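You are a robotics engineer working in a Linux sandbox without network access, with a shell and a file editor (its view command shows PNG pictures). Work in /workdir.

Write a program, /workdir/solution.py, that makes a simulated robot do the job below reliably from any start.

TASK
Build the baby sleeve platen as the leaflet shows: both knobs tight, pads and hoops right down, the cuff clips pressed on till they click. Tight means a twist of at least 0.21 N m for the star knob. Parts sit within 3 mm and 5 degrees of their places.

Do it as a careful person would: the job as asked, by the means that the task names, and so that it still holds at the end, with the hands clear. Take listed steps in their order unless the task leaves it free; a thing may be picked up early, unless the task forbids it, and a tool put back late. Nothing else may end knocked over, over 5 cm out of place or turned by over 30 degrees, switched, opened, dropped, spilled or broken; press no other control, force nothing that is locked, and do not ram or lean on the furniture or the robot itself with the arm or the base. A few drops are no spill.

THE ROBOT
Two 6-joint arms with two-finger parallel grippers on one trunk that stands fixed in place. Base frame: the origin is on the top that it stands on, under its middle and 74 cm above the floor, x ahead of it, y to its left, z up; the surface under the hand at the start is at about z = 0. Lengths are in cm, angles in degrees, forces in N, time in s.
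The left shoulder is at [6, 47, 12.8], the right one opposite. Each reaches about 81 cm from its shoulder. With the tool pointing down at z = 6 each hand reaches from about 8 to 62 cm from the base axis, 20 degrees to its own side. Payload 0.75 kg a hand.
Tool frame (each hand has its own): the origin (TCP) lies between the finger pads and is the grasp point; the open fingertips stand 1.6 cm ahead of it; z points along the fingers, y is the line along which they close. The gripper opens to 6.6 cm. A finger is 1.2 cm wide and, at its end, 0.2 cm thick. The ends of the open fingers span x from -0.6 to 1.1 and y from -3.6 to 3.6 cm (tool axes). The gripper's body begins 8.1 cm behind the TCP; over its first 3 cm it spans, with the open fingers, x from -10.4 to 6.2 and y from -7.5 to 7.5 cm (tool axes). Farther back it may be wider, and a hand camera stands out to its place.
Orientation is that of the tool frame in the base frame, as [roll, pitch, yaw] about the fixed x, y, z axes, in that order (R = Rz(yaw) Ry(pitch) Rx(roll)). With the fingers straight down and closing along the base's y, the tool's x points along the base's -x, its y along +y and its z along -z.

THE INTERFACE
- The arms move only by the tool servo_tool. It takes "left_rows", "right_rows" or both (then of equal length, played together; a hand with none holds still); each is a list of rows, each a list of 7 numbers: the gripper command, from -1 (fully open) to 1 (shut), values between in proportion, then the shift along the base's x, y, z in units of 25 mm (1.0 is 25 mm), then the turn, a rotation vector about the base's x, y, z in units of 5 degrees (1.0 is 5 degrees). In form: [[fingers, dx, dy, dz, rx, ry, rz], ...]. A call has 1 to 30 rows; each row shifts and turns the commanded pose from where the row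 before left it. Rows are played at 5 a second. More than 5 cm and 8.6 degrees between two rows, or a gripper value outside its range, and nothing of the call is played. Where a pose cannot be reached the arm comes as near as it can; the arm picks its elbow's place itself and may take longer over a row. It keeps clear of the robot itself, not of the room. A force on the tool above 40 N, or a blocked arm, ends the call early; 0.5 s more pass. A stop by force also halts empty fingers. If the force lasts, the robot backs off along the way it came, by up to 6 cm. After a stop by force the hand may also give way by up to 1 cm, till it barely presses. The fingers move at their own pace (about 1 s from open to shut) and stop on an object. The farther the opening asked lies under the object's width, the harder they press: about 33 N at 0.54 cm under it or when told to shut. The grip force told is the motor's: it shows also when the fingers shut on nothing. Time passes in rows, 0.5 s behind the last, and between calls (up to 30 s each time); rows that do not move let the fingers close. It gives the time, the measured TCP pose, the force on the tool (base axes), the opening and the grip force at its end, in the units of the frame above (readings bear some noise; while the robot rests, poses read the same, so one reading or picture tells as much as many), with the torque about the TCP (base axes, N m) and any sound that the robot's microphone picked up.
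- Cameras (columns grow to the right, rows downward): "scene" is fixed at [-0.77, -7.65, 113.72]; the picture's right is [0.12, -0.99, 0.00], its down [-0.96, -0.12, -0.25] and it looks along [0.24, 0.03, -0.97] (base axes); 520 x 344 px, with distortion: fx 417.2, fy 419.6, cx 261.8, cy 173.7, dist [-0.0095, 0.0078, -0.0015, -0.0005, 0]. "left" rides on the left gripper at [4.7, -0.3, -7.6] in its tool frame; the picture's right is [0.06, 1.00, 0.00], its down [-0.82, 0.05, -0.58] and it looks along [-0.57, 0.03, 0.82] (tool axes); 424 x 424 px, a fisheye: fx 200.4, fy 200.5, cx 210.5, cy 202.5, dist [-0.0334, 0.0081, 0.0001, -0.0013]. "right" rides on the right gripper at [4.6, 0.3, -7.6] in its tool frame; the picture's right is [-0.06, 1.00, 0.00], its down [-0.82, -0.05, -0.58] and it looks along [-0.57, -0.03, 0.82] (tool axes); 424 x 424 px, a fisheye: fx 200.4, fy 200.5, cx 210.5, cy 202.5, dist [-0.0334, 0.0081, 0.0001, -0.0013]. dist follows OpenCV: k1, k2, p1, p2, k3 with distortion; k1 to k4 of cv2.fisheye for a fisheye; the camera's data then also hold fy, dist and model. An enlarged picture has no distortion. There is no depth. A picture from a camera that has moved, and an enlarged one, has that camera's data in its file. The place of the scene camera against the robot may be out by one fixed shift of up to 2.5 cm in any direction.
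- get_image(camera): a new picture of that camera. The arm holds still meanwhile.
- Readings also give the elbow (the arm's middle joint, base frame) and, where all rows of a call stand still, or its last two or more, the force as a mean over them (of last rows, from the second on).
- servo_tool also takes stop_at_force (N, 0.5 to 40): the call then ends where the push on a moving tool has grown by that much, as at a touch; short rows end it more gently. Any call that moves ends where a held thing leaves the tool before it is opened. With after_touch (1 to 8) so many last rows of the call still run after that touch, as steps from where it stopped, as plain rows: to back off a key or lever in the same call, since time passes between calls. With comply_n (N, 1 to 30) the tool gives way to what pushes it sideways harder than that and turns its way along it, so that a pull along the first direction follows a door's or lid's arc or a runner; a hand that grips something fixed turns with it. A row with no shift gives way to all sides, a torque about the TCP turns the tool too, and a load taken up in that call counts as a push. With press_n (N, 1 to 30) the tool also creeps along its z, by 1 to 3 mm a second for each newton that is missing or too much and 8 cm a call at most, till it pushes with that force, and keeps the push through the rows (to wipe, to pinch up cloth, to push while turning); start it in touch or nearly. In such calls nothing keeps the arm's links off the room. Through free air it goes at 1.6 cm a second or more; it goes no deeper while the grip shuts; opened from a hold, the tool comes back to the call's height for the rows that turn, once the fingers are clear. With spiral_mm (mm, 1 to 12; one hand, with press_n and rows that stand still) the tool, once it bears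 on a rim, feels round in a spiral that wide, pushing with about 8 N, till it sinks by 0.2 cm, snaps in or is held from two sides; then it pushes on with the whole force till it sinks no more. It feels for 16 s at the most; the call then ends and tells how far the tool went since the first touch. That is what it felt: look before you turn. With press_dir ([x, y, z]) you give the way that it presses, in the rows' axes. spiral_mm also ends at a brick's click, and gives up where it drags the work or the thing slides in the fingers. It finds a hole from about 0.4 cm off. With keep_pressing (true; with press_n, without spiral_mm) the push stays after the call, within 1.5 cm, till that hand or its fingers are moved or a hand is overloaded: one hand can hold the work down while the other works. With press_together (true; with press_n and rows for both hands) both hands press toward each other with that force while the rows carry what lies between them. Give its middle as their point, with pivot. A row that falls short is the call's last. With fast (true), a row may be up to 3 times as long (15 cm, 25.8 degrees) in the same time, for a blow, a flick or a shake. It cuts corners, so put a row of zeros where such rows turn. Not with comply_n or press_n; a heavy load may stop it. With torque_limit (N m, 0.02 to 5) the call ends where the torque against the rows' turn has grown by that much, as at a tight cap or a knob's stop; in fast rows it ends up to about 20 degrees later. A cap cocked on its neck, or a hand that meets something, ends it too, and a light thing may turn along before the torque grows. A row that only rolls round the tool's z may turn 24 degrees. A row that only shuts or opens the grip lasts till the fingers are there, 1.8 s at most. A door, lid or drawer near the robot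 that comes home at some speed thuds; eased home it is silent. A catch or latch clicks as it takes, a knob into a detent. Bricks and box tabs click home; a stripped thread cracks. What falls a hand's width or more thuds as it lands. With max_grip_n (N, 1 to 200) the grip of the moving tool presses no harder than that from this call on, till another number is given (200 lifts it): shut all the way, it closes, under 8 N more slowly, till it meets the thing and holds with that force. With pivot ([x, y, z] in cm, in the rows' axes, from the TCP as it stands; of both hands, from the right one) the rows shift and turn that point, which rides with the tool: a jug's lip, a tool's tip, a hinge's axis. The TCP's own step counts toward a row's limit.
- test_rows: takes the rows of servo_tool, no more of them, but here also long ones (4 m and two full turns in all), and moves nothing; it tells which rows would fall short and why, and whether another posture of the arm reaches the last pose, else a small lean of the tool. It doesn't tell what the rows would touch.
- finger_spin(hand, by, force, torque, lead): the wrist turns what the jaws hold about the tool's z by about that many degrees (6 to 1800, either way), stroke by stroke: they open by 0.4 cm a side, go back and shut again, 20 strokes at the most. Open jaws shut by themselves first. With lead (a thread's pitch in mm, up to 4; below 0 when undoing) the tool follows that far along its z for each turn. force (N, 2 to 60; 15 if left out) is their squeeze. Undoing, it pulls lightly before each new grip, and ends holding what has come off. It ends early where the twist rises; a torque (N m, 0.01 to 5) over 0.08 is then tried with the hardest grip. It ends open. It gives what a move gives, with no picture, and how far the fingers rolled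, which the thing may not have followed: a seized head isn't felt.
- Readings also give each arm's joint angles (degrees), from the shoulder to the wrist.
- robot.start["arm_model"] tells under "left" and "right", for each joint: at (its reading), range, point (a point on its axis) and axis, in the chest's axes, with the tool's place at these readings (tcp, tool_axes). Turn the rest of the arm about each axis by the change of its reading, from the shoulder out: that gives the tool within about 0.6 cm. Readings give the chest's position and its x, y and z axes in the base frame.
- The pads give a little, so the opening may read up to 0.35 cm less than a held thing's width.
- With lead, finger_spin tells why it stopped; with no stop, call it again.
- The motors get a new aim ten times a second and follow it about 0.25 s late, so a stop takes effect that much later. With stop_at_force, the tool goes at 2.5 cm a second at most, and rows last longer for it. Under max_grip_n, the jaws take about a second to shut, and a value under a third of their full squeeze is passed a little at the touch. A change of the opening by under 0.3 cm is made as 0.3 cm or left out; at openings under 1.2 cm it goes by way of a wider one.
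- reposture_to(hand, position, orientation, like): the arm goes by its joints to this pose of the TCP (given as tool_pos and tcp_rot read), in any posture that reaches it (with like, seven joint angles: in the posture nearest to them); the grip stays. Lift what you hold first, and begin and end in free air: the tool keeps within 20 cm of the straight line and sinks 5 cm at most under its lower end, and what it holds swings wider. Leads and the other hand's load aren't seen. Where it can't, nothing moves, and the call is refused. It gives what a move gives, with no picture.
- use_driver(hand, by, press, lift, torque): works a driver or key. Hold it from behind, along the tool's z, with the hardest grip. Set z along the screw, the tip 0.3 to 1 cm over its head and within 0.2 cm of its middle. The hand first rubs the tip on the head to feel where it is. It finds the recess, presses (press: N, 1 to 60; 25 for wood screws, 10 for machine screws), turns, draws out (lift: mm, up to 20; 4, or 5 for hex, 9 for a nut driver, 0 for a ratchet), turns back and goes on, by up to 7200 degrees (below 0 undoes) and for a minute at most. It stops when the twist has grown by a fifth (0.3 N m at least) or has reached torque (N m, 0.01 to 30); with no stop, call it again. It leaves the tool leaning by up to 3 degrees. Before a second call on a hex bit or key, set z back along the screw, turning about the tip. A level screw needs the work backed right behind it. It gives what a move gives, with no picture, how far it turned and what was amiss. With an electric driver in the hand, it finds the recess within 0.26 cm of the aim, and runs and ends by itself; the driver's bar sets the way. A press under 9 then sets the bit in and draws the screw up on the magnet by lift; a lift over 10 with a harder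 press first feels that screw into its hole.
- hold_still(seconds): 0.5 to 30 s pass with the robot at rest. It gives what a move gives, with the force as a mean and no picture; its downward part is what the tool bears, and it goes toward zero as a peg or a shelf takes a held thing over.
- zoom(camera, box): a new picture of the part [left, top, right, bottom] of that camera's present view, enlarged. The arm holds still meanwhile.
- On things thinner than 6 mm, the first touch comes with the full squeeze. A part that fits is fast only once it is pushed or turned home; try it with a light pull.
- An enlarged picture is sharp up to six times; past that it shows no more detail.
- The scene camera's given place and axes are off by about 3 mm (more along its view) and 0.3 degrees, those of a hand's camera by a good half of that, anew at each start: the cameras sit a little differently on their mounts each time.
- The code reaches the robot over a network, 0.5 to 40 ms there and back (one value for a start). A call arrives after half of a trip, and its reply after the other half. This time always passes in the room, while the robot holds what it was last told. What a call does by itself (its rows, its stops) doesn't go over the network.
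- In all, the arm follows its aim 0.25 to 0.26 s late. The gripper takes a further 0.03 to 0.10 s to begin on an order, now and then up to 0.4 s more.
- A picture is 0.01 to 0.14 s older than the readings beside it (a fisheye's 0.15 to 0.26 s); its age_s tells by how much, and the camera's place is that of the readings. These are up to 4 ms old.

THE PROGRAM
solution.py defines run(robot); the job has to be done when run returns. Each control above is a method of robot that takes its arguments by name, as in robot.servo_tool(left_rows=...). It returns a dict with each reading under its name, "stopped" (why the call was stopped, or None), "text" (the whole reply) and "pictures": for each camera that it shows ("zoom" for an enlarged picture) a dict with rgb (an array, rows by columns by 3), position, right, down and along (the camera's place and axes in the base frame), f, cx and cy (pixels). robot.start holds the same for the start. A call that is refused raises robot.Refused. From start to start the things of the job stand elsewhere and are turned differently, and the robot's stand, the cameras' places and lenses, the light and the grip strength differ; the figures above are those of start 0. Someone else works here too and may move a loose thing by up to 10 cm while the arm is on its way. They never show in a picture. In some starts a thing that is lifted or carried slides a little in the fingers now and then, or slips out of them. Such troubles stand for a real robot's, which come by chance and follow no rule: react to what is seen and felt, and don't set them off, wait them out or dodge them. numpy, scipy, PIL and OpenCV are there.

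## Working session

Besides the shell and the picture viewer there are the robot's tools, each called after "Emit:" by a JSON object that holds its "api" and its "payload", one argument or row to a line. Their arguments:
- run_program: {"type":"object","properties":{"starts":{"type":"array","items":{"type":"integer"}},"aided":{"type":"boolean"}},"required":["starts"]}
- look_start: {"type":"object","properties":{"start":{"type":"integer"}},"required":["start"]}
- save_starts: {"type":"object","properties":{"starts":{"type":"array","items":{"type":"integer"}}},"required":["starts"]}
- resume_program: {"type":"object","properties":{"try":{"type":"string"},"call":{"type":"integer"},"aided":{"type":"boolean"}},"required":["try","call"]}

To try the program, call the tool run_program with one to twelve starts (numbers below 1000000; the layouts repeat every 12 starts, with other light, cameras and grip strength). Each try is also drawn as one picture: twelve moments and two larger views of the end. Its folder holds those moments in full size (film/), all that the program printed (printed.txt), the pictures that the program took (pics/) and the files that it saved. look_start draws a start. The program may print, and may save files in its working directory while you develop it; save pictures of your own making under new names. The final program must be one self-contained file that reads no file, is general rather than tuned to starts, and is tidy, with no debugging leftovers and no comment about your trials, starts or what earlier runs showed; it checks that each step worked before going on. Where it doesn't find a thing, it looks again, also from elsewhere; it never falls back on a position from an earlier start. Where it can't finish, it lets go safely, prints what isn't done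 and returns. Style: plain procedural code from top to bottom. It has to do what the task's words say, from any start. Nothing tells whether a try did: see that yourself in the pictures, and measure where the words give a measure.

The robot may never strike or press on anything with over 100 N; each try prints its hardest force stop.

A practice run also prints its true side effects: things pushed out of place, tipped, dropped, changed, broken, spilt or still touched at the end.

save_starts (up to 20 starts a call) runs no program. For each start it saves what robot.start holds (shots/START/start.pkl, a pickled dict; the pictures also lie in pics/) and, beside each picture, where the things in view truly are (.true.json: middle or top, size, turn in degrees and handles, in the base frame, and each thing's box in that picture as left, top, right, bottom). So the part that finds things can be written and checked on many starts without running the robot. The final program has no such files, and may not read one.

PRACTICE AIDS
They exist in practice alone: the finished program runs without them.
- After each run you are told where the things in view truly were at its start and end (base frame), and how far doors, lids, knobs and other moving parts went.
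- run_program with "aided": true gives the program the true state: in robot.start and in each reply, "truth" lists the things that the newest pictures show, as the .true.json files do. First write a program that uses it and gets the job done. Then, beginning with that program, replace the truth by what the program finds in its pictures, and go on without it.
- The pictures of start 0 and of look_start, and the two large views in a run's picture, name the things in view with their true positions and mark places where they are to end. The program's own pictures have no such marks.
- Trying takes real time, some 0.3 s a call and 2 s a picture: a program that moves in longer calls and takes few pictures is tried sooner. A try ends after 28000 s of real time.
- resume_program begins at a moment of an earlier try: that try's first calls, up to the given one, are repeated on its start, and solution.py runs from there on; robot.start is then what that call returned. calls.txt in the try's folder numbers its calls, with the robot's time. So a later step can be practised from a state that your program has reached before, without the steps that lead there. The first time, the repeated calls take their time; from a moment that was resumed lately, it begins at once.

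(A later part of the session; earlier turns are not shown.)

View /workdir/runs/060_start74/film.png

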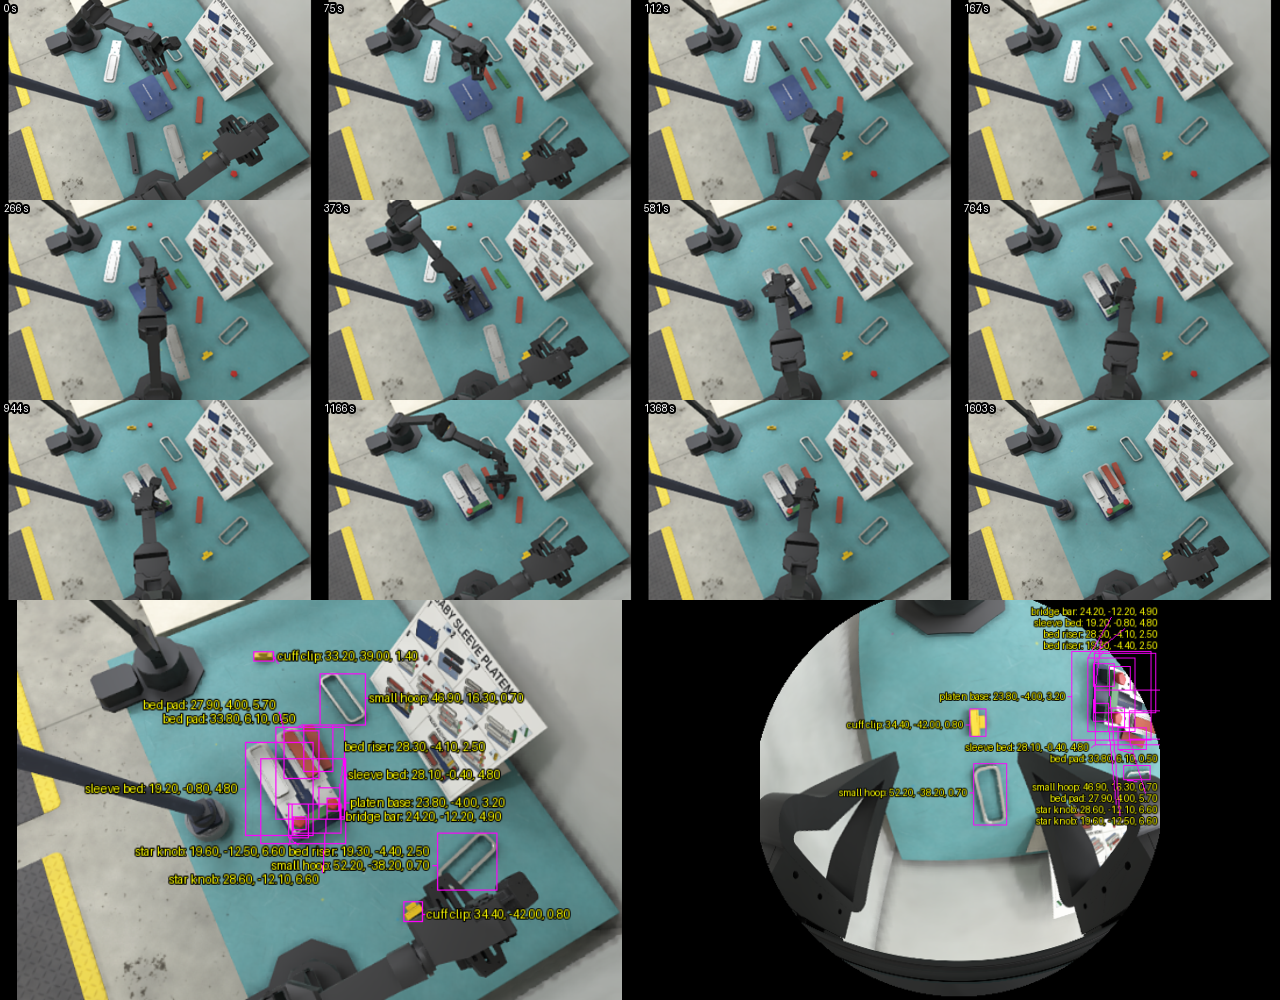

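View /workdir/runs/060_start84/film.png

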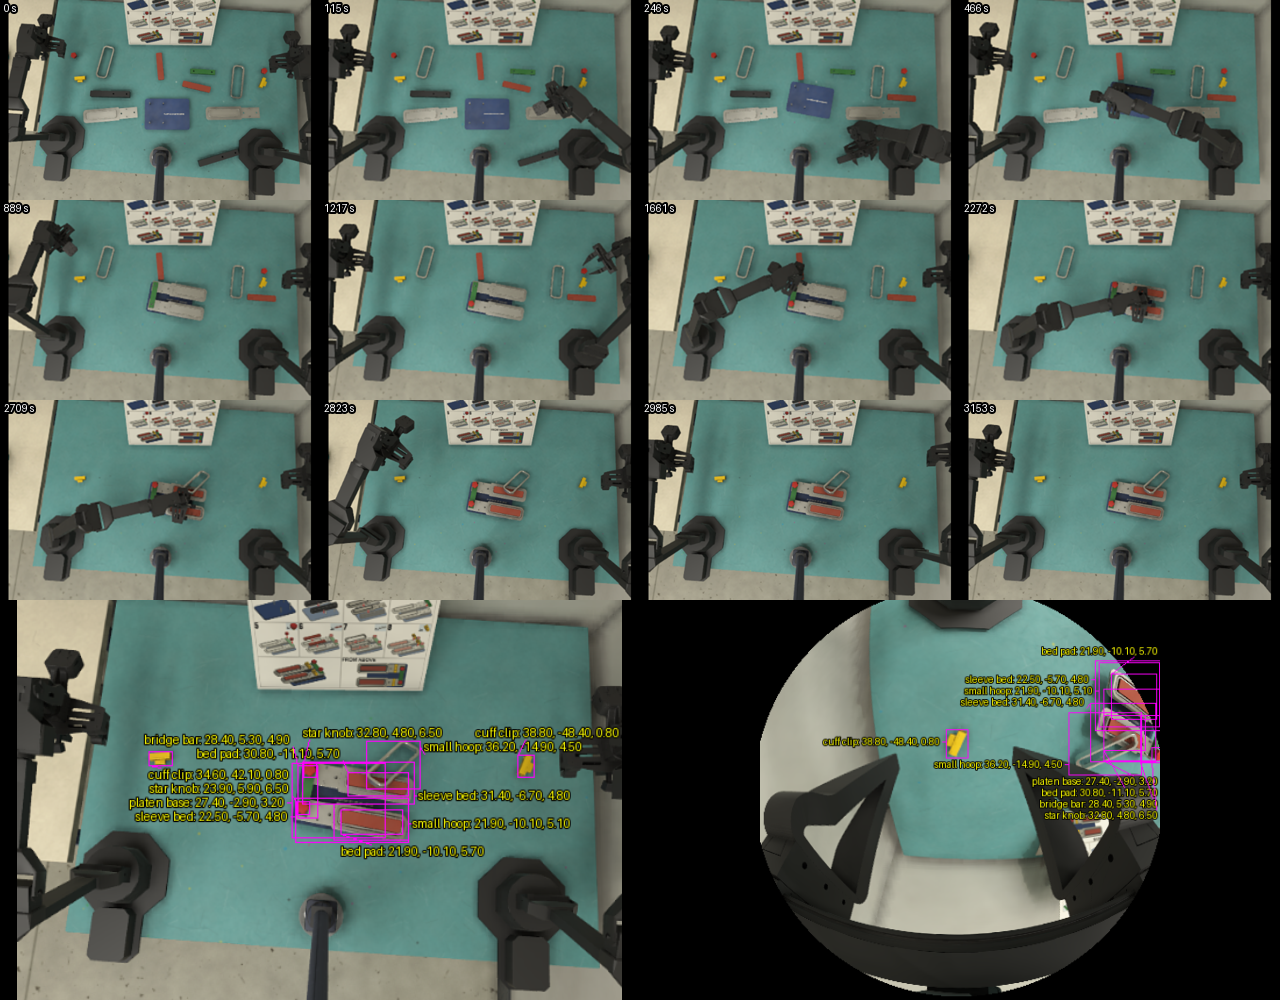

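```bash
cd /workdir; sed -n '1610,1626p;1700,1712p;1857,1868p;1990,2004p;2136,2143p' runs/060_start84/out.txt | cut -c1-230; echo; sed -n 1217,1437p runs/060_start84/out.txt | grep "state\|load\|entered\|width\|closed" | cut -c1-150 | head -50
```

```text
    [rec 440 t=2541 cpu=150]
    surprise 0.5
  measure hoop [-0.   -0.    0.01  0.05 -0.02  0.04] 0.94 300 [0.94]
    [rec 441 t=2541 cpu=150]
  closed in [-0.02 -0.   -0.05 -0.14  0.22  0.02]
  width 5.75 32.9
  load hoop [ 0.02 -0.   -0.01  0.2  -0.   -0.06] 0.9 447 
    [rec 442 t=2546 cpu=150]
  MARK 36 hoop held call 1616
  view (array([0.4, 3. ]), np.float64(0.05))
  travel right [ 56.  22.  82.   1.  77. 158.] ways 1 room 2.5 2.2
   REMARK right [48. 19. 86.  3. 77. 95.] [ -28.9  -16.6   25.3   -1.1  -10.9 -246.2] stopped in row 30 (right hand): the held thing left the tool; the commanded pose is now the measured one
Trying again: stopped in row 30 (right hand): the held thing left the tool; the commanded pose is now the measured one
  MARK 37 hoop call 1617
  travel left [  0. -20. 100.   0. 100.   0.] ways 1 room 8.5 2.5
  travel right [  0. -20. 100.   0. 100.   0.] ways 1 room 8.5 2.5
  find hoop [ 37.7 -14.8   0.5] 0 137 0.67 285 0.61 0.59
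  travel right [  0. -20. 100.   0. 100.   0.] ways 1 room 11.0 2.5
  travel left [-17.   7.  83.   0.  88. 162.] ways 1 room 8.5 2.5
  orient platen [-0.12 -0.15 -0.04  1.07  0.63  0.06] 0.46 175 sd [0.16 0.49 0.33 0.48 0.76 0.39] [np.float64(-0.2), np.float64(-0.3)]
    [rec 458 t=2658 cpu=160]
  orient loose [ 0.02 -0.06 -0.27  0.15  0.26 -0.15] 0.82 261 sd [0.03 0.02 0.08 0.48 0.88 0.2 ] []
    [rec 459 t=2658 cpu=160]
    surprise 3.4
  find hoop [45.9 30.4  0.8] 0 171 0.88 191 0.68 0.79
  find hoop [59.2 11.9  0.7] 0 94 0.87 82 0.79 0.44
  plan hoop [ 8.9 10.7  8.9 10.7]
PLAN hoop left 9 True [-7.8  4.5  4.4] 8.9 t 2658.2
  travel left [-26.   5. 111.   6.  48. 160.] ways 1 room 7.0 2.5
  orient platen [ 0.01  0.01 -0.1   0.78  0.45  2.79] 0.4 25 sd [0.21 0.57 0.49 1.76 1.51 0.82] [np.float64(-0.4), np.float64(-0.3)]
PLAN hoop left 4 True [-7.8 -4.5  4.4] 8.4 t 2796.2
  travel right [  0. -20. 100.   0. 100.   0.] ways 1 room 4.7 2.5
  travel left [-21.  37.  66.  -5. 105. -13.] ways 1 room 4.4 2.5
  orient platen [ 0.1  -0.14  0.1   0.25  0.34 -0.09] 0.96 22 sd [0.37 0.57 0.47 1.82 1.5  1.65] [np.float64(-0.8), np.float64(-0.8)]
    [rec 506 t=2806 cpu=169]
  orient loose [ 0.08 -0.31  0.08 -0.07  0.34 -0.66] 0.21 71 sd [0.17 0.12 0.37 1.24 1.31 0.65] []
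    [rec 507 t=2806 cpu=169]
  measure hoop [0. 0. 0. 0. 0. 0.] 0.0 0 [0.0, 0.0, 0.0, 0.0, 0.0]
    [rec 508 t=2806 cpu=169]
Trying again: the hoop is not where it was
  MARK 42 hoop call 1826
  travel left [  0. -20. 100.   0. 100.   0.] ways 1 room 5.1 2.5
  find hoop [26.9 57.6  0.7] 0 172 0.12 31 0.09 1.0
  travel left [  0. -20. 100.   0. 100.   0.] ways 1 room 6.3 2.5
  travel right [  12.  -51.  132.   -2.   80. -164.] ways 1 room 6.1 2.5
  orient platen [ 0.02 -0.3   0.51  0.24  0.34  0.07] 0.65 677 sd [0.04 0.13 0.08 0.2  0.41 0.38] [np.float64(-0.4), np.float64(-0.1)]
    [rec 534 t=2974 cpu=180]
    surprise 8.1
  orient loose [-0.27  0.35  0.19 -0.58 -0.31 -0.79] 0.98 62 sd [0.18 0.2  0.5  1.64 1.53 0.72] []
    [rec 535 t=2974 cpu=180]
    surprise 2.5
  find hoop [ 47.5 -63.9   0.6] 0 -6 0.21 36 0.12 0.69
  find hoop [ 41.5 -63.3   0.6] 0 5 0.22 56 0.11 1.0
  find hoop [ 33.6 -63.8   0.6] 0 3 0.21 53 0.1 1.0
  plan hoop []
Trying again: can't find a way to go on with the hoop
  MARK 43 hoop call 1933
    [rec 562 t=3146 cpu=193]
    surprise 2.4
  find hoop [ 44.  -63.7   0.6] 0 -3 0.15 31 0.14 0.89
  find hoop [ 48.6 -64.    0.6] 0 -3 0.2 30 0.15 0.64
  find hoop [ 39.8 -63.6   0.6] 0 0 0.11 28 0.12 1.0
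  plan hoop []
Trying again: can't find a way to go on with the hoop
  travel right [  0. -20. 100.   0. 100.   0.] ways 1 room 6.0 2.5

  closed in [-0.02 -0.04  0.02 -0.15  0.25  0.01]
  width 2.75 32.9
  load pad [-0.16 -0.02 -0.45 -0.77  0.07 -0.13] 0.98 229 SLIPPED
  load pad [ 0.    0.    0.   -0.02  0.12  0.04] 0.94 188 
  load pad [ 0.    0.    0.   -0.03  0.11  0.04] 0.93 181 
    entered [-0.05 -0.31 -0.01] [0.2, 0.3, 3.2]
  load pad [ 0.01 -0.    0.02  0.01 -0.04  0.05] 0.91 215 
  state [[0.09, 0.01, 0.46], [0.09, -0.01, 0.3]] [ 0.2 -0.8  0.1]
  load pad [ 0.02 -0.01  0.03  0.03 -0.13 -0.05] 0.99 282 
  load pad [-0.    0.    0.    0.04  0.19  0.07] 0.97 233 
    entered [-0.01 -0.09  0.22] [0.0, 0.0, -0.4]
  load pad [ 0.01 -0.    0.02  0.04  0.   -0.03] 0.97 227 
  state [[0.2, 0.1, 0.51], [0.2, 0.1, 0.37]] [ 0.4 -0.7  0. ]
  load pad [ 0.01 -0.01  0.04  0.07 -0.09 -0.03] 0.99 265 
  load pad [-0.01 -0.   -0.01  0.12  0.36 -0.01] 0.99 236 
    entered [-0.03 -0.08  0.02] [-0.6, 1.4, 1.1]
  load pad [ 0.01 -0.    0.03  0.1  -0.08  0.06] 0.91 214 
  state [[0.22, -0.02, 0.46], [0.22, 0.01, 0.27]] [ 0.4 -0.9 -0.2]
  load pad [0.   0.   0.01 0.12 0.1  0.08] 0.98 267 
  load pad [-0.02 -0.   -0.04  0.2   0.56 -0.08] 0.97 185 
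    entered [-0.13 -0.1   0.27] [-1.2, 3.3, -0.6]
  load pad [0.01 0.   0.02 0.13 0.01 0.05] 0.95 224 
  state [[0.06, 0.0, 0.53], [0.06, 0.0, 0.24]] [ 0.4 -1.4 -0. ]
  load pad [ 0.02  0.    0.01  0.18 -0.76  0.15] 0.99 221 
  load pad [ 0.02  0.    0.01  0.16 -0.7   0.16] 0.98 234 
    entered [ 0.03 -0.1   0.03] [0.1, -0.6, 5.5]
  load pad [-0.    0.    0.    0.05  0.17  0.08] 0.97 228 
  state [[0.09, 0.23, 0.41], [0.09, 0.24, 0.49]] [ 0.2  0.4 -0.1]
  load pad [-0.   -0.    0.    0.17  0.28  0.08] 0.97 270 
  load pad [0.   0.   0.01 0.08 0.18 0.12] 0.96 184 
    entered [-0.02 -0.11  0.09] [0.9, -2.1, 1.3]
  load pad [0.   0.   0.01 0.1  0.13 0.1 ] 1.0 232 
  state [[0.22, -0.17, 0.53], [0.22, -0.12, 0.36]] [ 0.4 -0.8 -0.2]
  load pad [0.02 0.   0.02 0.2  0.22 0.05] 0.99 230 
```

```bash
cd /workdir; ls; wc -l src/*; cat build.sh
```

```text
__pycache__
brief.sh
build.sh
dev
ev.sh
m.png
m1.png
m2.png
m_det.png
m_scene.png
mont.py
pics
pl.sh
runs
seg.sh
seg2.sh
shots
sims.sh
solution.py
src
start0
    81 src/00_head.py
   184 src/10_shapes.py
   369 src/20_vision.py
   299 src/30_arm.py
   210 src/40_world.py
   476 src/50_look.py
   469 src/60_plan.py
   428 src/70_act.py
   142 src/80_job.py
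  2658 total
#!/bin/bash
# build.sh devfile : dev build;  build.sh : final build
cd /workdir
if [ -n "$1" ]; then cat src/[0-9]*.py dev/hook.py "$@" > solution.py; else cat src/[0-9]*.py | grep -v '# dev$' > solution.py; fi
python3 -m py_compile solution.py && python3 -m pyflakes solution.py 2>/dev/null; wc -l solution.py
```

```bash
cd /workdir; cat src/50_look*
```

```text
# ---------------------------------------------------------------- looking with a hand's camera

gains = {}                              # white balance of each camera
TILE = 120                              # side of an enlarged part of a hand's picture
COVERED = dict(clip=0.82, knob=0.62)    # the least coverage of parts whose other rests have edges that might fit

FLAT = spread(1, 1, 0.25, 0.8, 0.8, 10)     # how a part on the table may differ from a first guess
ROUGH = spread(2, 2, 2, 5, 5, 10)           # the same for a hand whose errors are not yet known
ASTRAY = spread(0.5, 0.5, 0.5, 6, 6, 6)     # and for a part that lies on something

# How a held part may have slid or tipped between the fingertips.
SLIPS = [pose(), pose(1), pose(-1), pose(z=0.6), *[pose(0.36, 0, 1.2, pitch=way * pitch) @ pose(-0.36, 0, -1.2)
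                                                   for pitch in (7, 14, 22, 30, 40, 50) for way in (1, -1)]]


def take(robot, camera, box=None):
    if box is None:
        now.update(robot.get_image(camera=camera))
    else:
        now.update(robot.zoom(camera=camera, box=[int(round(edge)) for edge in box]))
    pic = now['pictures'][camera if box is None else 'zoom']
    if camera not in gains and table_colour(pic['rgb']) is not None:
        gains[camera] = white_gains(pic['rgb'])
    return balanced(pic, gains.get(camera, 1.0))


def camera_pose(pic):
    T = pose(*pic['position'])
    T[:3, :3] = Rotation.from_matrix(np.c_[pic['right'], pic['down'], pic['along']]).as_matrix()
    return T


def carried_over(pic, T):
    """The picture as it would have been taken with everything moved by T."""
    right, down, along, position = (T @ camera_pose(pic))[:3].T
    return dict(pic, right=right, down=down, along=along, position=position, robot=placed(pic['robot'], T))


def stamp(hand, pics, T):
    """Give a hand's pictures the place that its camera has with the tool at T, and the robot's solids."""
    fingers = np.array([finger_solid(side, now[hand + '_grip_width']) for side in (1, -1)])
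    solids = np.concatenate([placed(fingers, T, 0.06), trunk_solids(), arm_solids(other(hand), joints(other(hand)))])
    right, down, along, position = (T @ arms[hand]['camera'])[:3].T
    for pic in pics:
        pic.update(right=right, down=down, along=along, position=position, robot=solids)


def photograph(robot, hand, points=()):
    """The hand's picture, and enlarged ones round these points, once the arm is at rest."""
    now.update(robot.hold_still(seconds=0.5))
    pics, centres = [take(robot, hand)], []
    stamp(hand, pics, tool(hand))
    middle_pixel = np.array([pics[0]['cx'], pics[0]['cy']])
    for point in points:
        out = project(pics[0], np.array(point)) - middle_pixel
        centre = middle_pixel + out * min(1, 140 / size(out))
        if size(out) < 200 and all(np.abs(centre - c).max() > 0.35 * TILE for c in centres):
            centres.append(centre)
            pics.append(take(robot, hand, [*centre - TILE / 2, *centre + TILE / 2]))
    stamp(hand, pics, tool(hand))
    return pics


def find_fingers(robot, hand):
    """Correct the camera's place on the gripper by where it sees the open fingers."""
    set_fingers(robot, hand, OPEN)
    T = tool(hand)
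    pics = photograph(robot, hand, apply(T, [(0.4, 3.5, 1), (0.4, -3.5, 1)]))
    for pic in pics:
        pic['robot'] = NO_SOLIDS
    seen, _, share, _ = fit_pose(pics, [('fingers', pose())], T, spread(0.2, 0.2, 0.25, 0.01, 0.01, 0.01, axes=T),
                                 NO_SOLIDS, (0.7, 0.4, 0.2, 0.1, 0.06))
    print('  fingers', hand, (inv(T) @ seen)[:3, 3].round(2), round(share, 2))  # dev
    if share > 0.6:
        arms[hand]['camera'] = inv(seen) @ T @ arms[hand]['camera']
    return share > 0.6


def load_solids(hand, T):
    load = arms[hand]['load']
    return NO_SOLIDS if load is None else placed(SHAPES[load['kind']]['solids'], T @ load['grip'], 0.12)


def recognise(hand, pics, some, origin, guess):
    """Fit known parts in the hand's picture as one group, and learn the arm's errors from them.

    Gives the pose of their origin in the tool frame, or None."""
    T, is_platen, bodies = tool(hand), any(map(in_platen, some)), bodies_of(some, origin)
    blockers = np.concatenate([load_solids(hand, T), solids_of(resting(*some), guess)])
    fits = [fit_bodies(pics[:1], bodies, guess @ origin, spread(0.7, 0.7, 0.7, 2, 2, 2), blockers, reaches)
            for reaches in ((0.7, 0.35, 0.15), (1.6, 1.2, 0.6, 0.3, 0.15))]
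    seen, doubt, share, count, steps = fits[fits[1][3] > 1.1 * fits[0][3]]
    print('  orient', 'platen' if is_platen else 'loose', gap(seen, origin).round(2), round(share, 2), count, 'sd', np.sqrt(np.diag(doubt)).round(2), [round(p['sway'] + s[5], 1) for p, s in zip(some, steps) if p['kind'] == 'bed' and is_platen])  # dev
    record('orient', hand, pics[:1], [(b[0], moved(seen, s)) for b, s in zip(bodies, steps)], blockers)  # dev
    if share < 0.5 or count < 40:
        return None
    pushed = learn(hand, seen, origin, 2 * doubt + spread(0.12, 0.12, 0.1, 0.3, 0.3, 0.35), is_platen)
    if pushed is None:
        return None
    for part, step in zip(some, steps):
        part['sway'] = float(np.clip(part['sway'] + step[5], -SWAY, SWAY))
    move_platen(moved(the('base')['pose'], pushed))
    stamp(hand, pics, tool(hand))
    return inv(T) @ seen


def orient(hand, pics, guess=np.eye(4)):
    """A view: a hand's pictures, and the motions that take the known poses to where they show things:
    one for the platen (None if it isn't made out), and one for the loose parts."""
    base = recognise(hand, pics, list(filter(in_platen, resting())), the('base')['pose'], guess)
    origin = pose(*apply(tool(hand), (0, 0, 3))[:2])
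    near = [part for part in resting() if not in_platen(part) and part['kind'] != 'leaflet' and not perched(part)
            and size(part['pose'][:2, 3] - origin[:2, 3]) < 22 + tool(hand)[2, 3] / 2]
    seen = recognise(hand, pics, near, origin, np.eye(4))
    return dict(pics=pics, platen=None if base is None else tool(hand) @ base @ inv(the('base')['pose']),
                left_over=np.eye(4) if seen is None else tool(hand) @ seen @ inv(origin))


def look(robot, hand, points=()):
    return orient(hand, photograph(robot, hand, points))


def by_its_holes(pics, riser, T, blockers):
    """The pose of a riser that is seen at T, turned round or rolled over as the holes in its top show; or None."""
    upright, holes = T if lean(T) < 45 else T @ inv(ON_SIDE), np.zeros(2)
    for end, x in itertools.product((0, 1), RULES['riser']['keys'][:, 0]):
        rings = np.c_[np.vstack([ring(x, 0, 0.18, 8), ring(x, 0, 0.75, 8)]), np.full(16, RISER)]
        points = apply(upright @ pose(yaw=180 * end), rings)
        for pic in pics[::-1]:
            uv, solids = project(pic, points), np.concatenate([pic['robot'], blockers])
            if in_view(pic, uv).all() and not hidden(pic['position'], points, solids).any():
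                hole, top = np.split(sample(pic['img'], uv[None])[0], 2)
                contrast = np.linalg.norm(hole - top.mean(0), axis=1).mean() / (size(top.mean(0)) + 10)
                holes[end] += min(contrast, 0.4) - 0.15
                break
    print('  holes', holes.round(2))  # dev
    if holes.max() > 0.15:
        return upright @ pose(yaw=180 * (holes[1] > holes[0] + 0.1))
    if lean(T) > 45 or holes.max() > -0.08:
        return T
    return None if riser['source'] is None else rolled_over(riser, T)


def rolled_over(riser, T):
    """The pose of a riser that seems to stand at T but lies on its side, having rolled away from where it was taken."""
    return T @ pose(yaw=180 * (apply(inv(T), riser['source'])[1] < 0)) @ ON_SIDE


def fit_part(pics, kind, expected, doubt, blockers, slides=(0,)):
    """A part's pose near the expected one, or slid so far along its length; and the share of its edges that agree."""
    starts = [pose(yaw=yaw) for yaw in range(-24, 37, 12)] if kind == 'knob' else [pose(slide) for slide in slides]
    fits = [fit_pose(pics, [(kind, pose())], expected @ S, doubt, blockers, (0.9, 0.5, 0.25, 0.12, 0.07))
            for S in starts]
    T, _, share, count = max(fits, key=lambda fit: fit[2] - 0.02 * size(gap(expected, fit[0])[:3]))
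    print('  measure', kind, gap(expected, T).round(2), round(share, 2), count, [round(fit[2], 2) for fit in fits])  # dev
    return min(alike(kind, T), key=lambda S: size(gap(S, expected)[3:])), share * (count >= 25)


def measure(hand, view, part, afresh):
    """Where a part is in the view, or None if it is not about where it was.  Afresh, less is taken for granted.

    Seen edge-on, a part that leans on something can't be measured, only confirmed by its colour."""
    kind, pics, left_over = part['kind'], view['pics'], view['left_over']
    if (in_platen(part) or perched(part)) and view['platen'] is not None:
        left_over = view['platen']
    blockers = np.concatenate([solids_of(resting(part), left_over), load_solids(hand, tool(hand))])
    expected = left_over @ part['pose']
    if perched(part) and kind not in COVERED and abs(unit(apply(inv(expected), pics[0]['position']))[2]) < 0.35:
        print('  edge-on', kind, round(coverage(pics, kind, expected, blockers), 2))  # dev
        record('measure', hand, pics, [([(kind, pose())], expected)], blockers)  # dev
        return expected if coverage(pics, kind, expected, blockers) > 0.3 else None
    doubt = spread(0.3, 0.3, 0.2, 1.5, 1.5, 10) if part['seat'] is not None else ASTRAY if perched(part) else FLAT
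    slides = (0, 1.5, -1.5, 3, -3) if afresh and not in_platen(part) and kind != 'clip' else (0,)
    T, share = fit_part(pics, kind, expected, doubt, blockers, slides)
    record('measure', hand, pics, [([(kind, pose())], T)], blockers)  # dev
    if kind in ('clip', 'knob'): print('  cover', round(coverage(pics, kind, T, blockers), 2))  # dev
    if kind == 'riser' and part['seat'] is None and share > 0.35:
        lie = by_its_holes(pics, part, T, blockers)
        if lie is None:
            return None
        if size(gap(T, lie)[3:]) > 45:
            part['pose'] = settled(kind, inv(left_over) @ lie)
            raise Trouble('the riser lies another way round')
    if share < 0.55 or (afresh and kind in COVERED and part['seat'] is None
                        and coverage(pics, kind, T, blockers) < COVERED[kind]):
        return None
    if not in_platen(part):
        part['pose'] = settled(kind, inv(left_over) @ T)
    return T


def measure_load(hand, pics):
    """Note how the part lies between the fingers.  Tells whether it could be made out.

    It is taken to lie about as it was gripped, unless a slipped pose suits the pictures better."""
    load, T = arms[hand]['load'], tool(hand)
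    squashed = np.diag([1, (now[hand + '_grip_width'] + 0.11) / 3 if load['kind'] == 'pad' else 1, 1, 1])
    shapes = [(load['kind'], load['gripped'] @ squashed)]
    best = fit_pose(pics, shapes, T, spread(0.1, 0.06, 0.1, 1, 1, 1, axes=T), NO_SOLIDS, (0.15, 0.08, 0.05))
    slipped = False
    for k, slip in enumerate(SLIPS):
        if best[2] > (0.75 if k else 0.9):
            break
        fit = fit_pose(pics, shapes, T @ slip, spread(0.4, 0.1, 0.4, 1.5, 5, 1.5, axes=T), NO_SOLIDS,
                       (0.6, 0.3, 0.15, 0.08, 0.05))
        if fit[2] > best[2] + 0.04:
            best, slipped = fit, True
    seen, _, share, count = best
    print('  load', load['kind'], gap(np.eye(4), inv(T) @ seen).round(2), round(share, 2), count, slipped * 'SLIPPED')  # dev
    record('load', hand, pics, [(shapes, seen)], tool=T)  # dev
    if share < 0.45 or count < 25:
        return False
    load['grip'] = inv(T) @ seen @ load['gripped']
    if slipped:
        load['gripped'] = load['grip']
    return True


def find_again(view, part):
    """Search the view for a loose part that is not where it was.  It counts as lost if it isn't there.

    Gives its pose in the view if it lies much as it did."""
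    kind, left_over, before = part['kind'], view['left_over'], part['pose']
    centre = apply(before, middle(kind))[:2]
    found = find(view['pics'], kind, centre - 14, centre + 14, solids_of(resting(part), left_over), 1, FLAT)
    part['pose'] = laid(kind, inv(left_over) @ found[0]) if found else None
    for T in alike(kind, part['pose']) if found else ():
        if size(gap(before, T)[:3]) < 2.5 and size(gap(before, T)[3:]) < 12:
            part['pose'] = T
            return left_over @ T
    return None


def vantage(hand, target, height, yaws):
    """Clear joints from which the hand's camera looks at the target, with the tool at the first yaw that does."""
    poses = np.array([pose(*target[:2], height, yaw) @ pose(back, pitch=pitch, roll=180)
                      for yaw in yaws for back, pitch in ((6, 0), (6, 20), (0, 0), (12, 20), (0, -20))])
    q = solve(hand, poses)
    good = (leeway(hand, q) > 3) & (clearance(hand, q, obstacles(hand), tool_balls(hand)) > 4)
    return q[good.argmax()] if good.any() else None


def calibrate(robot, hand):
    """Learn an arm's errors from looks at the base and the parts round it, with the tool turned different ways."""
    base, side, looks = the('base'), arms[hand]['side'], 0
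    for turned, out, height in ((0, 0, 20), (90, 0, 14), (-90, 8, 14), (0, 22, 14)):
        yaws = side * (60 + turned + np.array([0, 25, -25, 50, -50]))
        q = vantage(hand, base['pose'][:3, 3] + [2, side * out, 0], height, yaws)
        if q is None:
            continue
        travel(robot, hand, q)
        pics, guess = photograph(robot, hand), np.eye(4)
        if looks < 2:
            centre = base['pose'][:2, 3]
            found = find(pics, 'base', centre - 16, centre + 16, NO_SOLIDS, 1, ROUGH)
            guess = found[0] @ inv(base['pose']) if found else guess
        looks += orient(hand, pics, guess)['platen'] is not None
    if looks < 2:
        raise Displaced("the %s hand's camera can't make out the base" % hand)
    arms[hand]['calibrated'] = True


# ---------------------------------------------------------------- searching the table

TABLE = np.array([[-12, -62], [68, 62]])
SCENE_TILE = np.array([150, 100])
CELL = 0.5      # of the grid on which a dropped part is looked for


def missing():
    return [part for part in parts if part['pose'] is None and part['seat'] is None]


def find_platen(pics):
    """Note where the base is, with all that is built in on it, if the pictures show it."""
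    taken = solids_of(resting())
    move_platen(pose())
    bodies = bodies_of(list(filter(in_platen, resting())), pose())
    fits = [fit_bodies(pics, bodies, S, FLAT, taken, (1.6, 1.2, 0.6, 0.3, 0.15, 0.1)) for kind in ('base', 'platen')
            for T in likely_poses(pics, kind, *TABLE, taken, 1) for S in variants(kind, T)]
    print('  find platen', [(fit[0][:3, 3].round(1), round(heading(fit[0])), round(fit[2], 2), fit[3]) for fit in fits])  # dev
    best = max((fit for fit in fits if fit[2] > 0.6), key=lambda fit: fit[3], default=None)
    move_platen(best and laid('base', best[0]))


def find_missing(pics, left_over=np.eye(4), low=TABLE[0], high=TABLE[1]):
    if the('base')['pose'] is None:
        unsettle(0.1)
        if built('riser'):
            return find_platen(pics)
    for kind in dict.fromkeys(part['kind'] for part in missing()):
        lost = [part for part in missing() if part['kind'] == kind]
        bounds = (np.maximum(low, (35, -35)), np.minimum(high, (68, 35))) if kind == 'leaflet' else (low, high)
        if (bounds[1] - bounds[0]).min() > 10:
            for part, T in zip(lost, find(pics, kind, *bounds, solids_of(resting(), left_over), len(lost), FLAT)):
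                part['pose'] = laid(kind, inv(left_over) @ T)


def evidence(pics, kind, points):
    """For each point, how much the pictures speak for (up to 1) or against (down to -1) a part's being there.

    Its colour says nothing where the floor, or a known thing of that colour, lies behind the point."""
    colour, known = SHAPES[kind]['colour'], solids_of(resting())
    twins = placed(solids_of([part for part in resting() if SHAPES[part['kind']]['colour'] == colour]), pose(), 0.4)
    total, count = np.zeros(len(points)), np.ones(len(points))
    chunks = np.array_split(np.arange(len(points)), len(points) // 2000)
    for pic in pics:
        eye, coloured = pic['position'], cv2.dilate(likeness(pic['img'], colour), np.ones((3, 3)))
        for index in chunks:
            index = index[in_view(pic, project(pic, points[index])) & ((points[index] - eye) @ pic['along'] > 3)]
            index = index[~hidden(eye, points[index], np.concatenate([pic['robot'], known]))]
            if len(index):
                ground = eye + (points[index] - eye) * eye[2] / (eye[2] - points[index, 2:])
                telling = ~hidden(eye, ground, twins) & (inside_sides(ground) > 0) & (np.abs(ground[:, 0] - 31) < 31)
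                total[index] += sample(coloured, project(pic, points[index])[None])[0] * (1 + telling) - 1
                count[index] += 1
    return np.where(np.concatenate([distances(points[index], known) for index in chunks]) < -0.2, -1, total / count)


def attitudes(kind):
    """How a part may be turned when it lies on something or leans against it, in groups that look alike."""
    if kind in ('knob', 'clip'):
        return [[pose(yaw=yaw) @ rest] for rest in SHAPES[kind]['rests']
                for yaw in range(0, 360 // SHAPES[kind]['symmetry'] if abs(rest[2, 2]) > 0.9 else 360, 24)]
    tilts = [pose(roll=angle) for angle in range(-90, 91, 15)]
    tilts += [pose(pitch=way * angle, roll=side)
              for angle in (7, 14, 21, 28) for way in (1, -1) for side in (-20, 0, 20)]
    return [[pose(yaw=first + yaw) @ tilt for yaw in range(0, 180, 5)]
            for tilt in tilts for first in range(0, 360 // SHAPES[kind]['symmetry'], 180)]


def astray_poses(pics, kind):
    """Poses on and round the platen that suit a part's colour, each with its mean evidence."""
    shape, base = SHAPES[kind], the('base')['pose']
    margin = 3 + 1.4 * np.abs(shape['boxes']).max()
    axes = np.arange(-16 - margin, 11 + margin, CELL), np.arange(-8 - margin, 8 + margin, CELL), np.arange(0, 10, CELL)
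    grid = np.stack(np.meshgrid(*axes, indexing='ij'), -1)
    cells = evidence(pics, kind, apply(base, grid.reshape(-1, 3))).reshape(grid.shape[:3]).astype(np.float32)
    body = np.vstack([lattice(box.reshape(3, 2) @ [[0.8, 0.2], [0.2, 0.8]], margin / 10) for box in shape['boxes']])

    def best_place(T):
        T = pose(*-apply(T, shape['hull']).min(0)) @ T
        offsets = np.round(apply(T, body) / CELL).astype(int).clip(max=np.array(cells.shape) - 1)
        a, b, c = cells.shape - offsets.max(0)
        means = sum(cells[i:i + a, j:j + b, k:k + c] for i, j, k in offsets) / len(offsets)
        return means.max(), base @ pose(*grid[np.unravel_index(means.argmax(), means.shape)]) @ T
    places = [max(map(best_place, group), key=lambda place: place[0]) for group in attitudes(kind)]
    least = max(0.05, 0.6 * max(mean for mean, _ in places))
    return [place for place in places if place[0] > least]


def find_astray(pics, part):
    """Look for a part on the platen or against it, in pictures from several sides.

    If it is on a seat, it counts as built in."""
    kind, taken, fits = part['kind'], solids_of(resting()), []
    for mean, guess in astray_poses(pics, kind):
        T, _, share, count = fit_pose(pics, [(kind, pose())], guess, ASTRAY, taken, (0.9, 0.5, 0.25, 0.15))
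        if share > 0.4 and count > 40 and not overlap(kind, T, placed(taken, pose(), -0.3)):
            fits.append((mean + share + coverage(pics, kind, T, taken), T))
    print('  astray', kind, [(round(m, 2), apply(T, middle(kind)).round(1), round(heading(T)), round(lean(T))) for m, T in sorted(fits, key=lambda f: -f[0])[:4]])  # dev
    if fits:
        part['pose'] = settled(kind, max(fits, key=lambda fit: fit[0])[1])
        for seat in (S for seat in free_seats(kind) if kind == next_kind() for S in alike(kind, seat)):
            if on_guides(kind, inv(seat_pose(kind, seat)) @ part['pose']):
                part.update(seat=seat, home=False, tries=0)


def find_sides(pic):
    """Widen the table's known sides to where the scene camera's picture shows its top."""
    view, points = top_view([pic], (0, -74), (70, 74), 0)
    across = points[0, (likeness(np.nan_to_num(view), 'teal') > 0.5).mean(0) > 0.15, 1]
    scene['sides'] = [across.min(initial=scene['sides'][0]), across.max(initial=scene['sides'][1])]


def scene_pictures(robot):
    """The scene camera's picture, and enlarged ones that cover the table."""
    pics = [take(robot, 'scene')]
    find_sides(pics[0])
    pixels = project(pics[0], lattice((*TABLE[:, 0], *TABLE[:, 1], 0, 0), 6))
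    low, high = np.maximum(pixels.min(0), 0), np.minimum(pixels.max(0), pics[0]['rgb'].shape[1::-1])
    counts = np.ceil((high - low - 10) / (SCENE_TILE - 10)).astype(int)
    for corner in itertools.product(*map(np.linspace, low, high - SCENE_TILE, counts)):
        if ((pixels > corner) & (pixels < corner + SCENE_TILE)).all(1).sum() > 3:
            pics.append(take(robot, 'scene', [*corner, *corner + SCENE_TILE]))
    solids = np.concatenate([trunk_solids(), *[arm_solids(hand, joints(hand)) for hand in HANDS]])
    for pic in pics:
        pic['robot'] = solids
    for kind in ('base', 'bed', 'hoop'):
        if scene['lift'] is None:
            found = find(pics, kind, *TABLE, NO_SOLIDS, 1, spread(1, 1, 1.5, 0.3, 0.3, 10))
            scene['lift'] = found[0][2, 3] if found else None
    for pic in pics:
        pic['position'] = pic['position'] - [0, 0, scene['lift'] or 0]
    return pics


def stand_aside(robot, eye, spots, wanted):
    """Put each arm where it hides least of the wanted spots from the eye.  Tells which stay hidden."""
    covered = np.zeros(len(spots), bool)
    for hand in HANDS:
        q = np.array([stance + [arms[hand]['side'] * swing, 0, 0, 0, 0, 0]
                      for stance in STANCES[:2] for swing in (0, 15, -30, -60)])
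        q = q[clearance(hand, q, obstacles(hand), tool_balls(hand)) > 1]
        shadows = [hidden(eye, spots, arm_solids(hand, stance)) for stance in q]
        best = np.argmin([wanted[mask].sum() for mask in shadows])
        travel(robot, hand, q[best])
        covered |= shadows[best]
    return covered


def spot_base(robot, hand):
    """Look for the base with a hand's camera, whose errors may still be unknown."""
    park(robot, other(hand))
    q = vantage(hand, (24, 0), 24, arms[hand]['side'] * np.array([60, 30, 90]))
    if q is not None:
        travel(robot, hand, q)
        pics = photograph(robot, hand)
        unsettle(1.5)
        if built('riser'):
            return find_platen(pics)
        for T in find(pics, 'base', *TABLE, NO_SOLIDS, 1, ROUGH):
            move_platen(laid('base', T))


def search(robot):
    """Find the missing parts: with the scene camera, the arms standing in different ways; then with the hands."""
    spots = lattice((0, 58, -52, 52, 0, 0), 4)
    wanted = np.ones(len(spots))
    for _ in range(3):
        if not missing():
            return
        covered = stand_aside(robot, scene['eye'], spots, wanted)
        wanted[~covered] *= 0.1
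        pics = scene_pictures(robot)
        if scene['lift'] is not None:
            find_missing(pics)
        record('scene', 'scene', pics[:1], [([(p['kind'], p['pose']) for p in resting()], pose())])  # dev
    for hand in HANDS:
        if the('base')['pose'] is None:
            spot_base(robot, hand)
    if the('base')['pose'] is not None:
        search_with_hands(robot)


def search_with_hands(robot):
    """Look over the platen and the table from close by.  A part that has been carried may have fallen on the platen."""
    pics = []
    for spot, hand in itertools.product((None, (38, 8), (18, 22), (40, 35), (18, 2), (24, 45)), HANDS):
        if not missing():
            return
        make_ready(robot, hand)
        target = np.multiply(spot, (1, arms[hand]['side'])) if spot else the('base')['pose'][:2, 3]
        q = vantage(hand, target, 22, (0, 45, -45, 90, -90, 135, -135))
        if q is None:
            continue
        travel(robot, hand, q)
        view = look(robot, hand)
        find_missing(view['pics'], view['left_over'], target - 25, target + 25)
        if view['platen'] is not None:
            pics.append(carried_over(view['pics'][0], inv(view['platen'])))
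    for part in missing():
        if part['source'] is not None and pics:
            find_astray(pics, part)


def make_ready(robot, hand):
    """Give this hand the table, and see that its errors are known."""
    park(robot, other(hand))
    for _ in range(2):
        if not arms[hand]['fingers found']:
            arms[hand]['fingers found'] = find_fingers(robot, hand)
        if not arms[hand]['calibrated']:
            calibrate(robot, hand)
```

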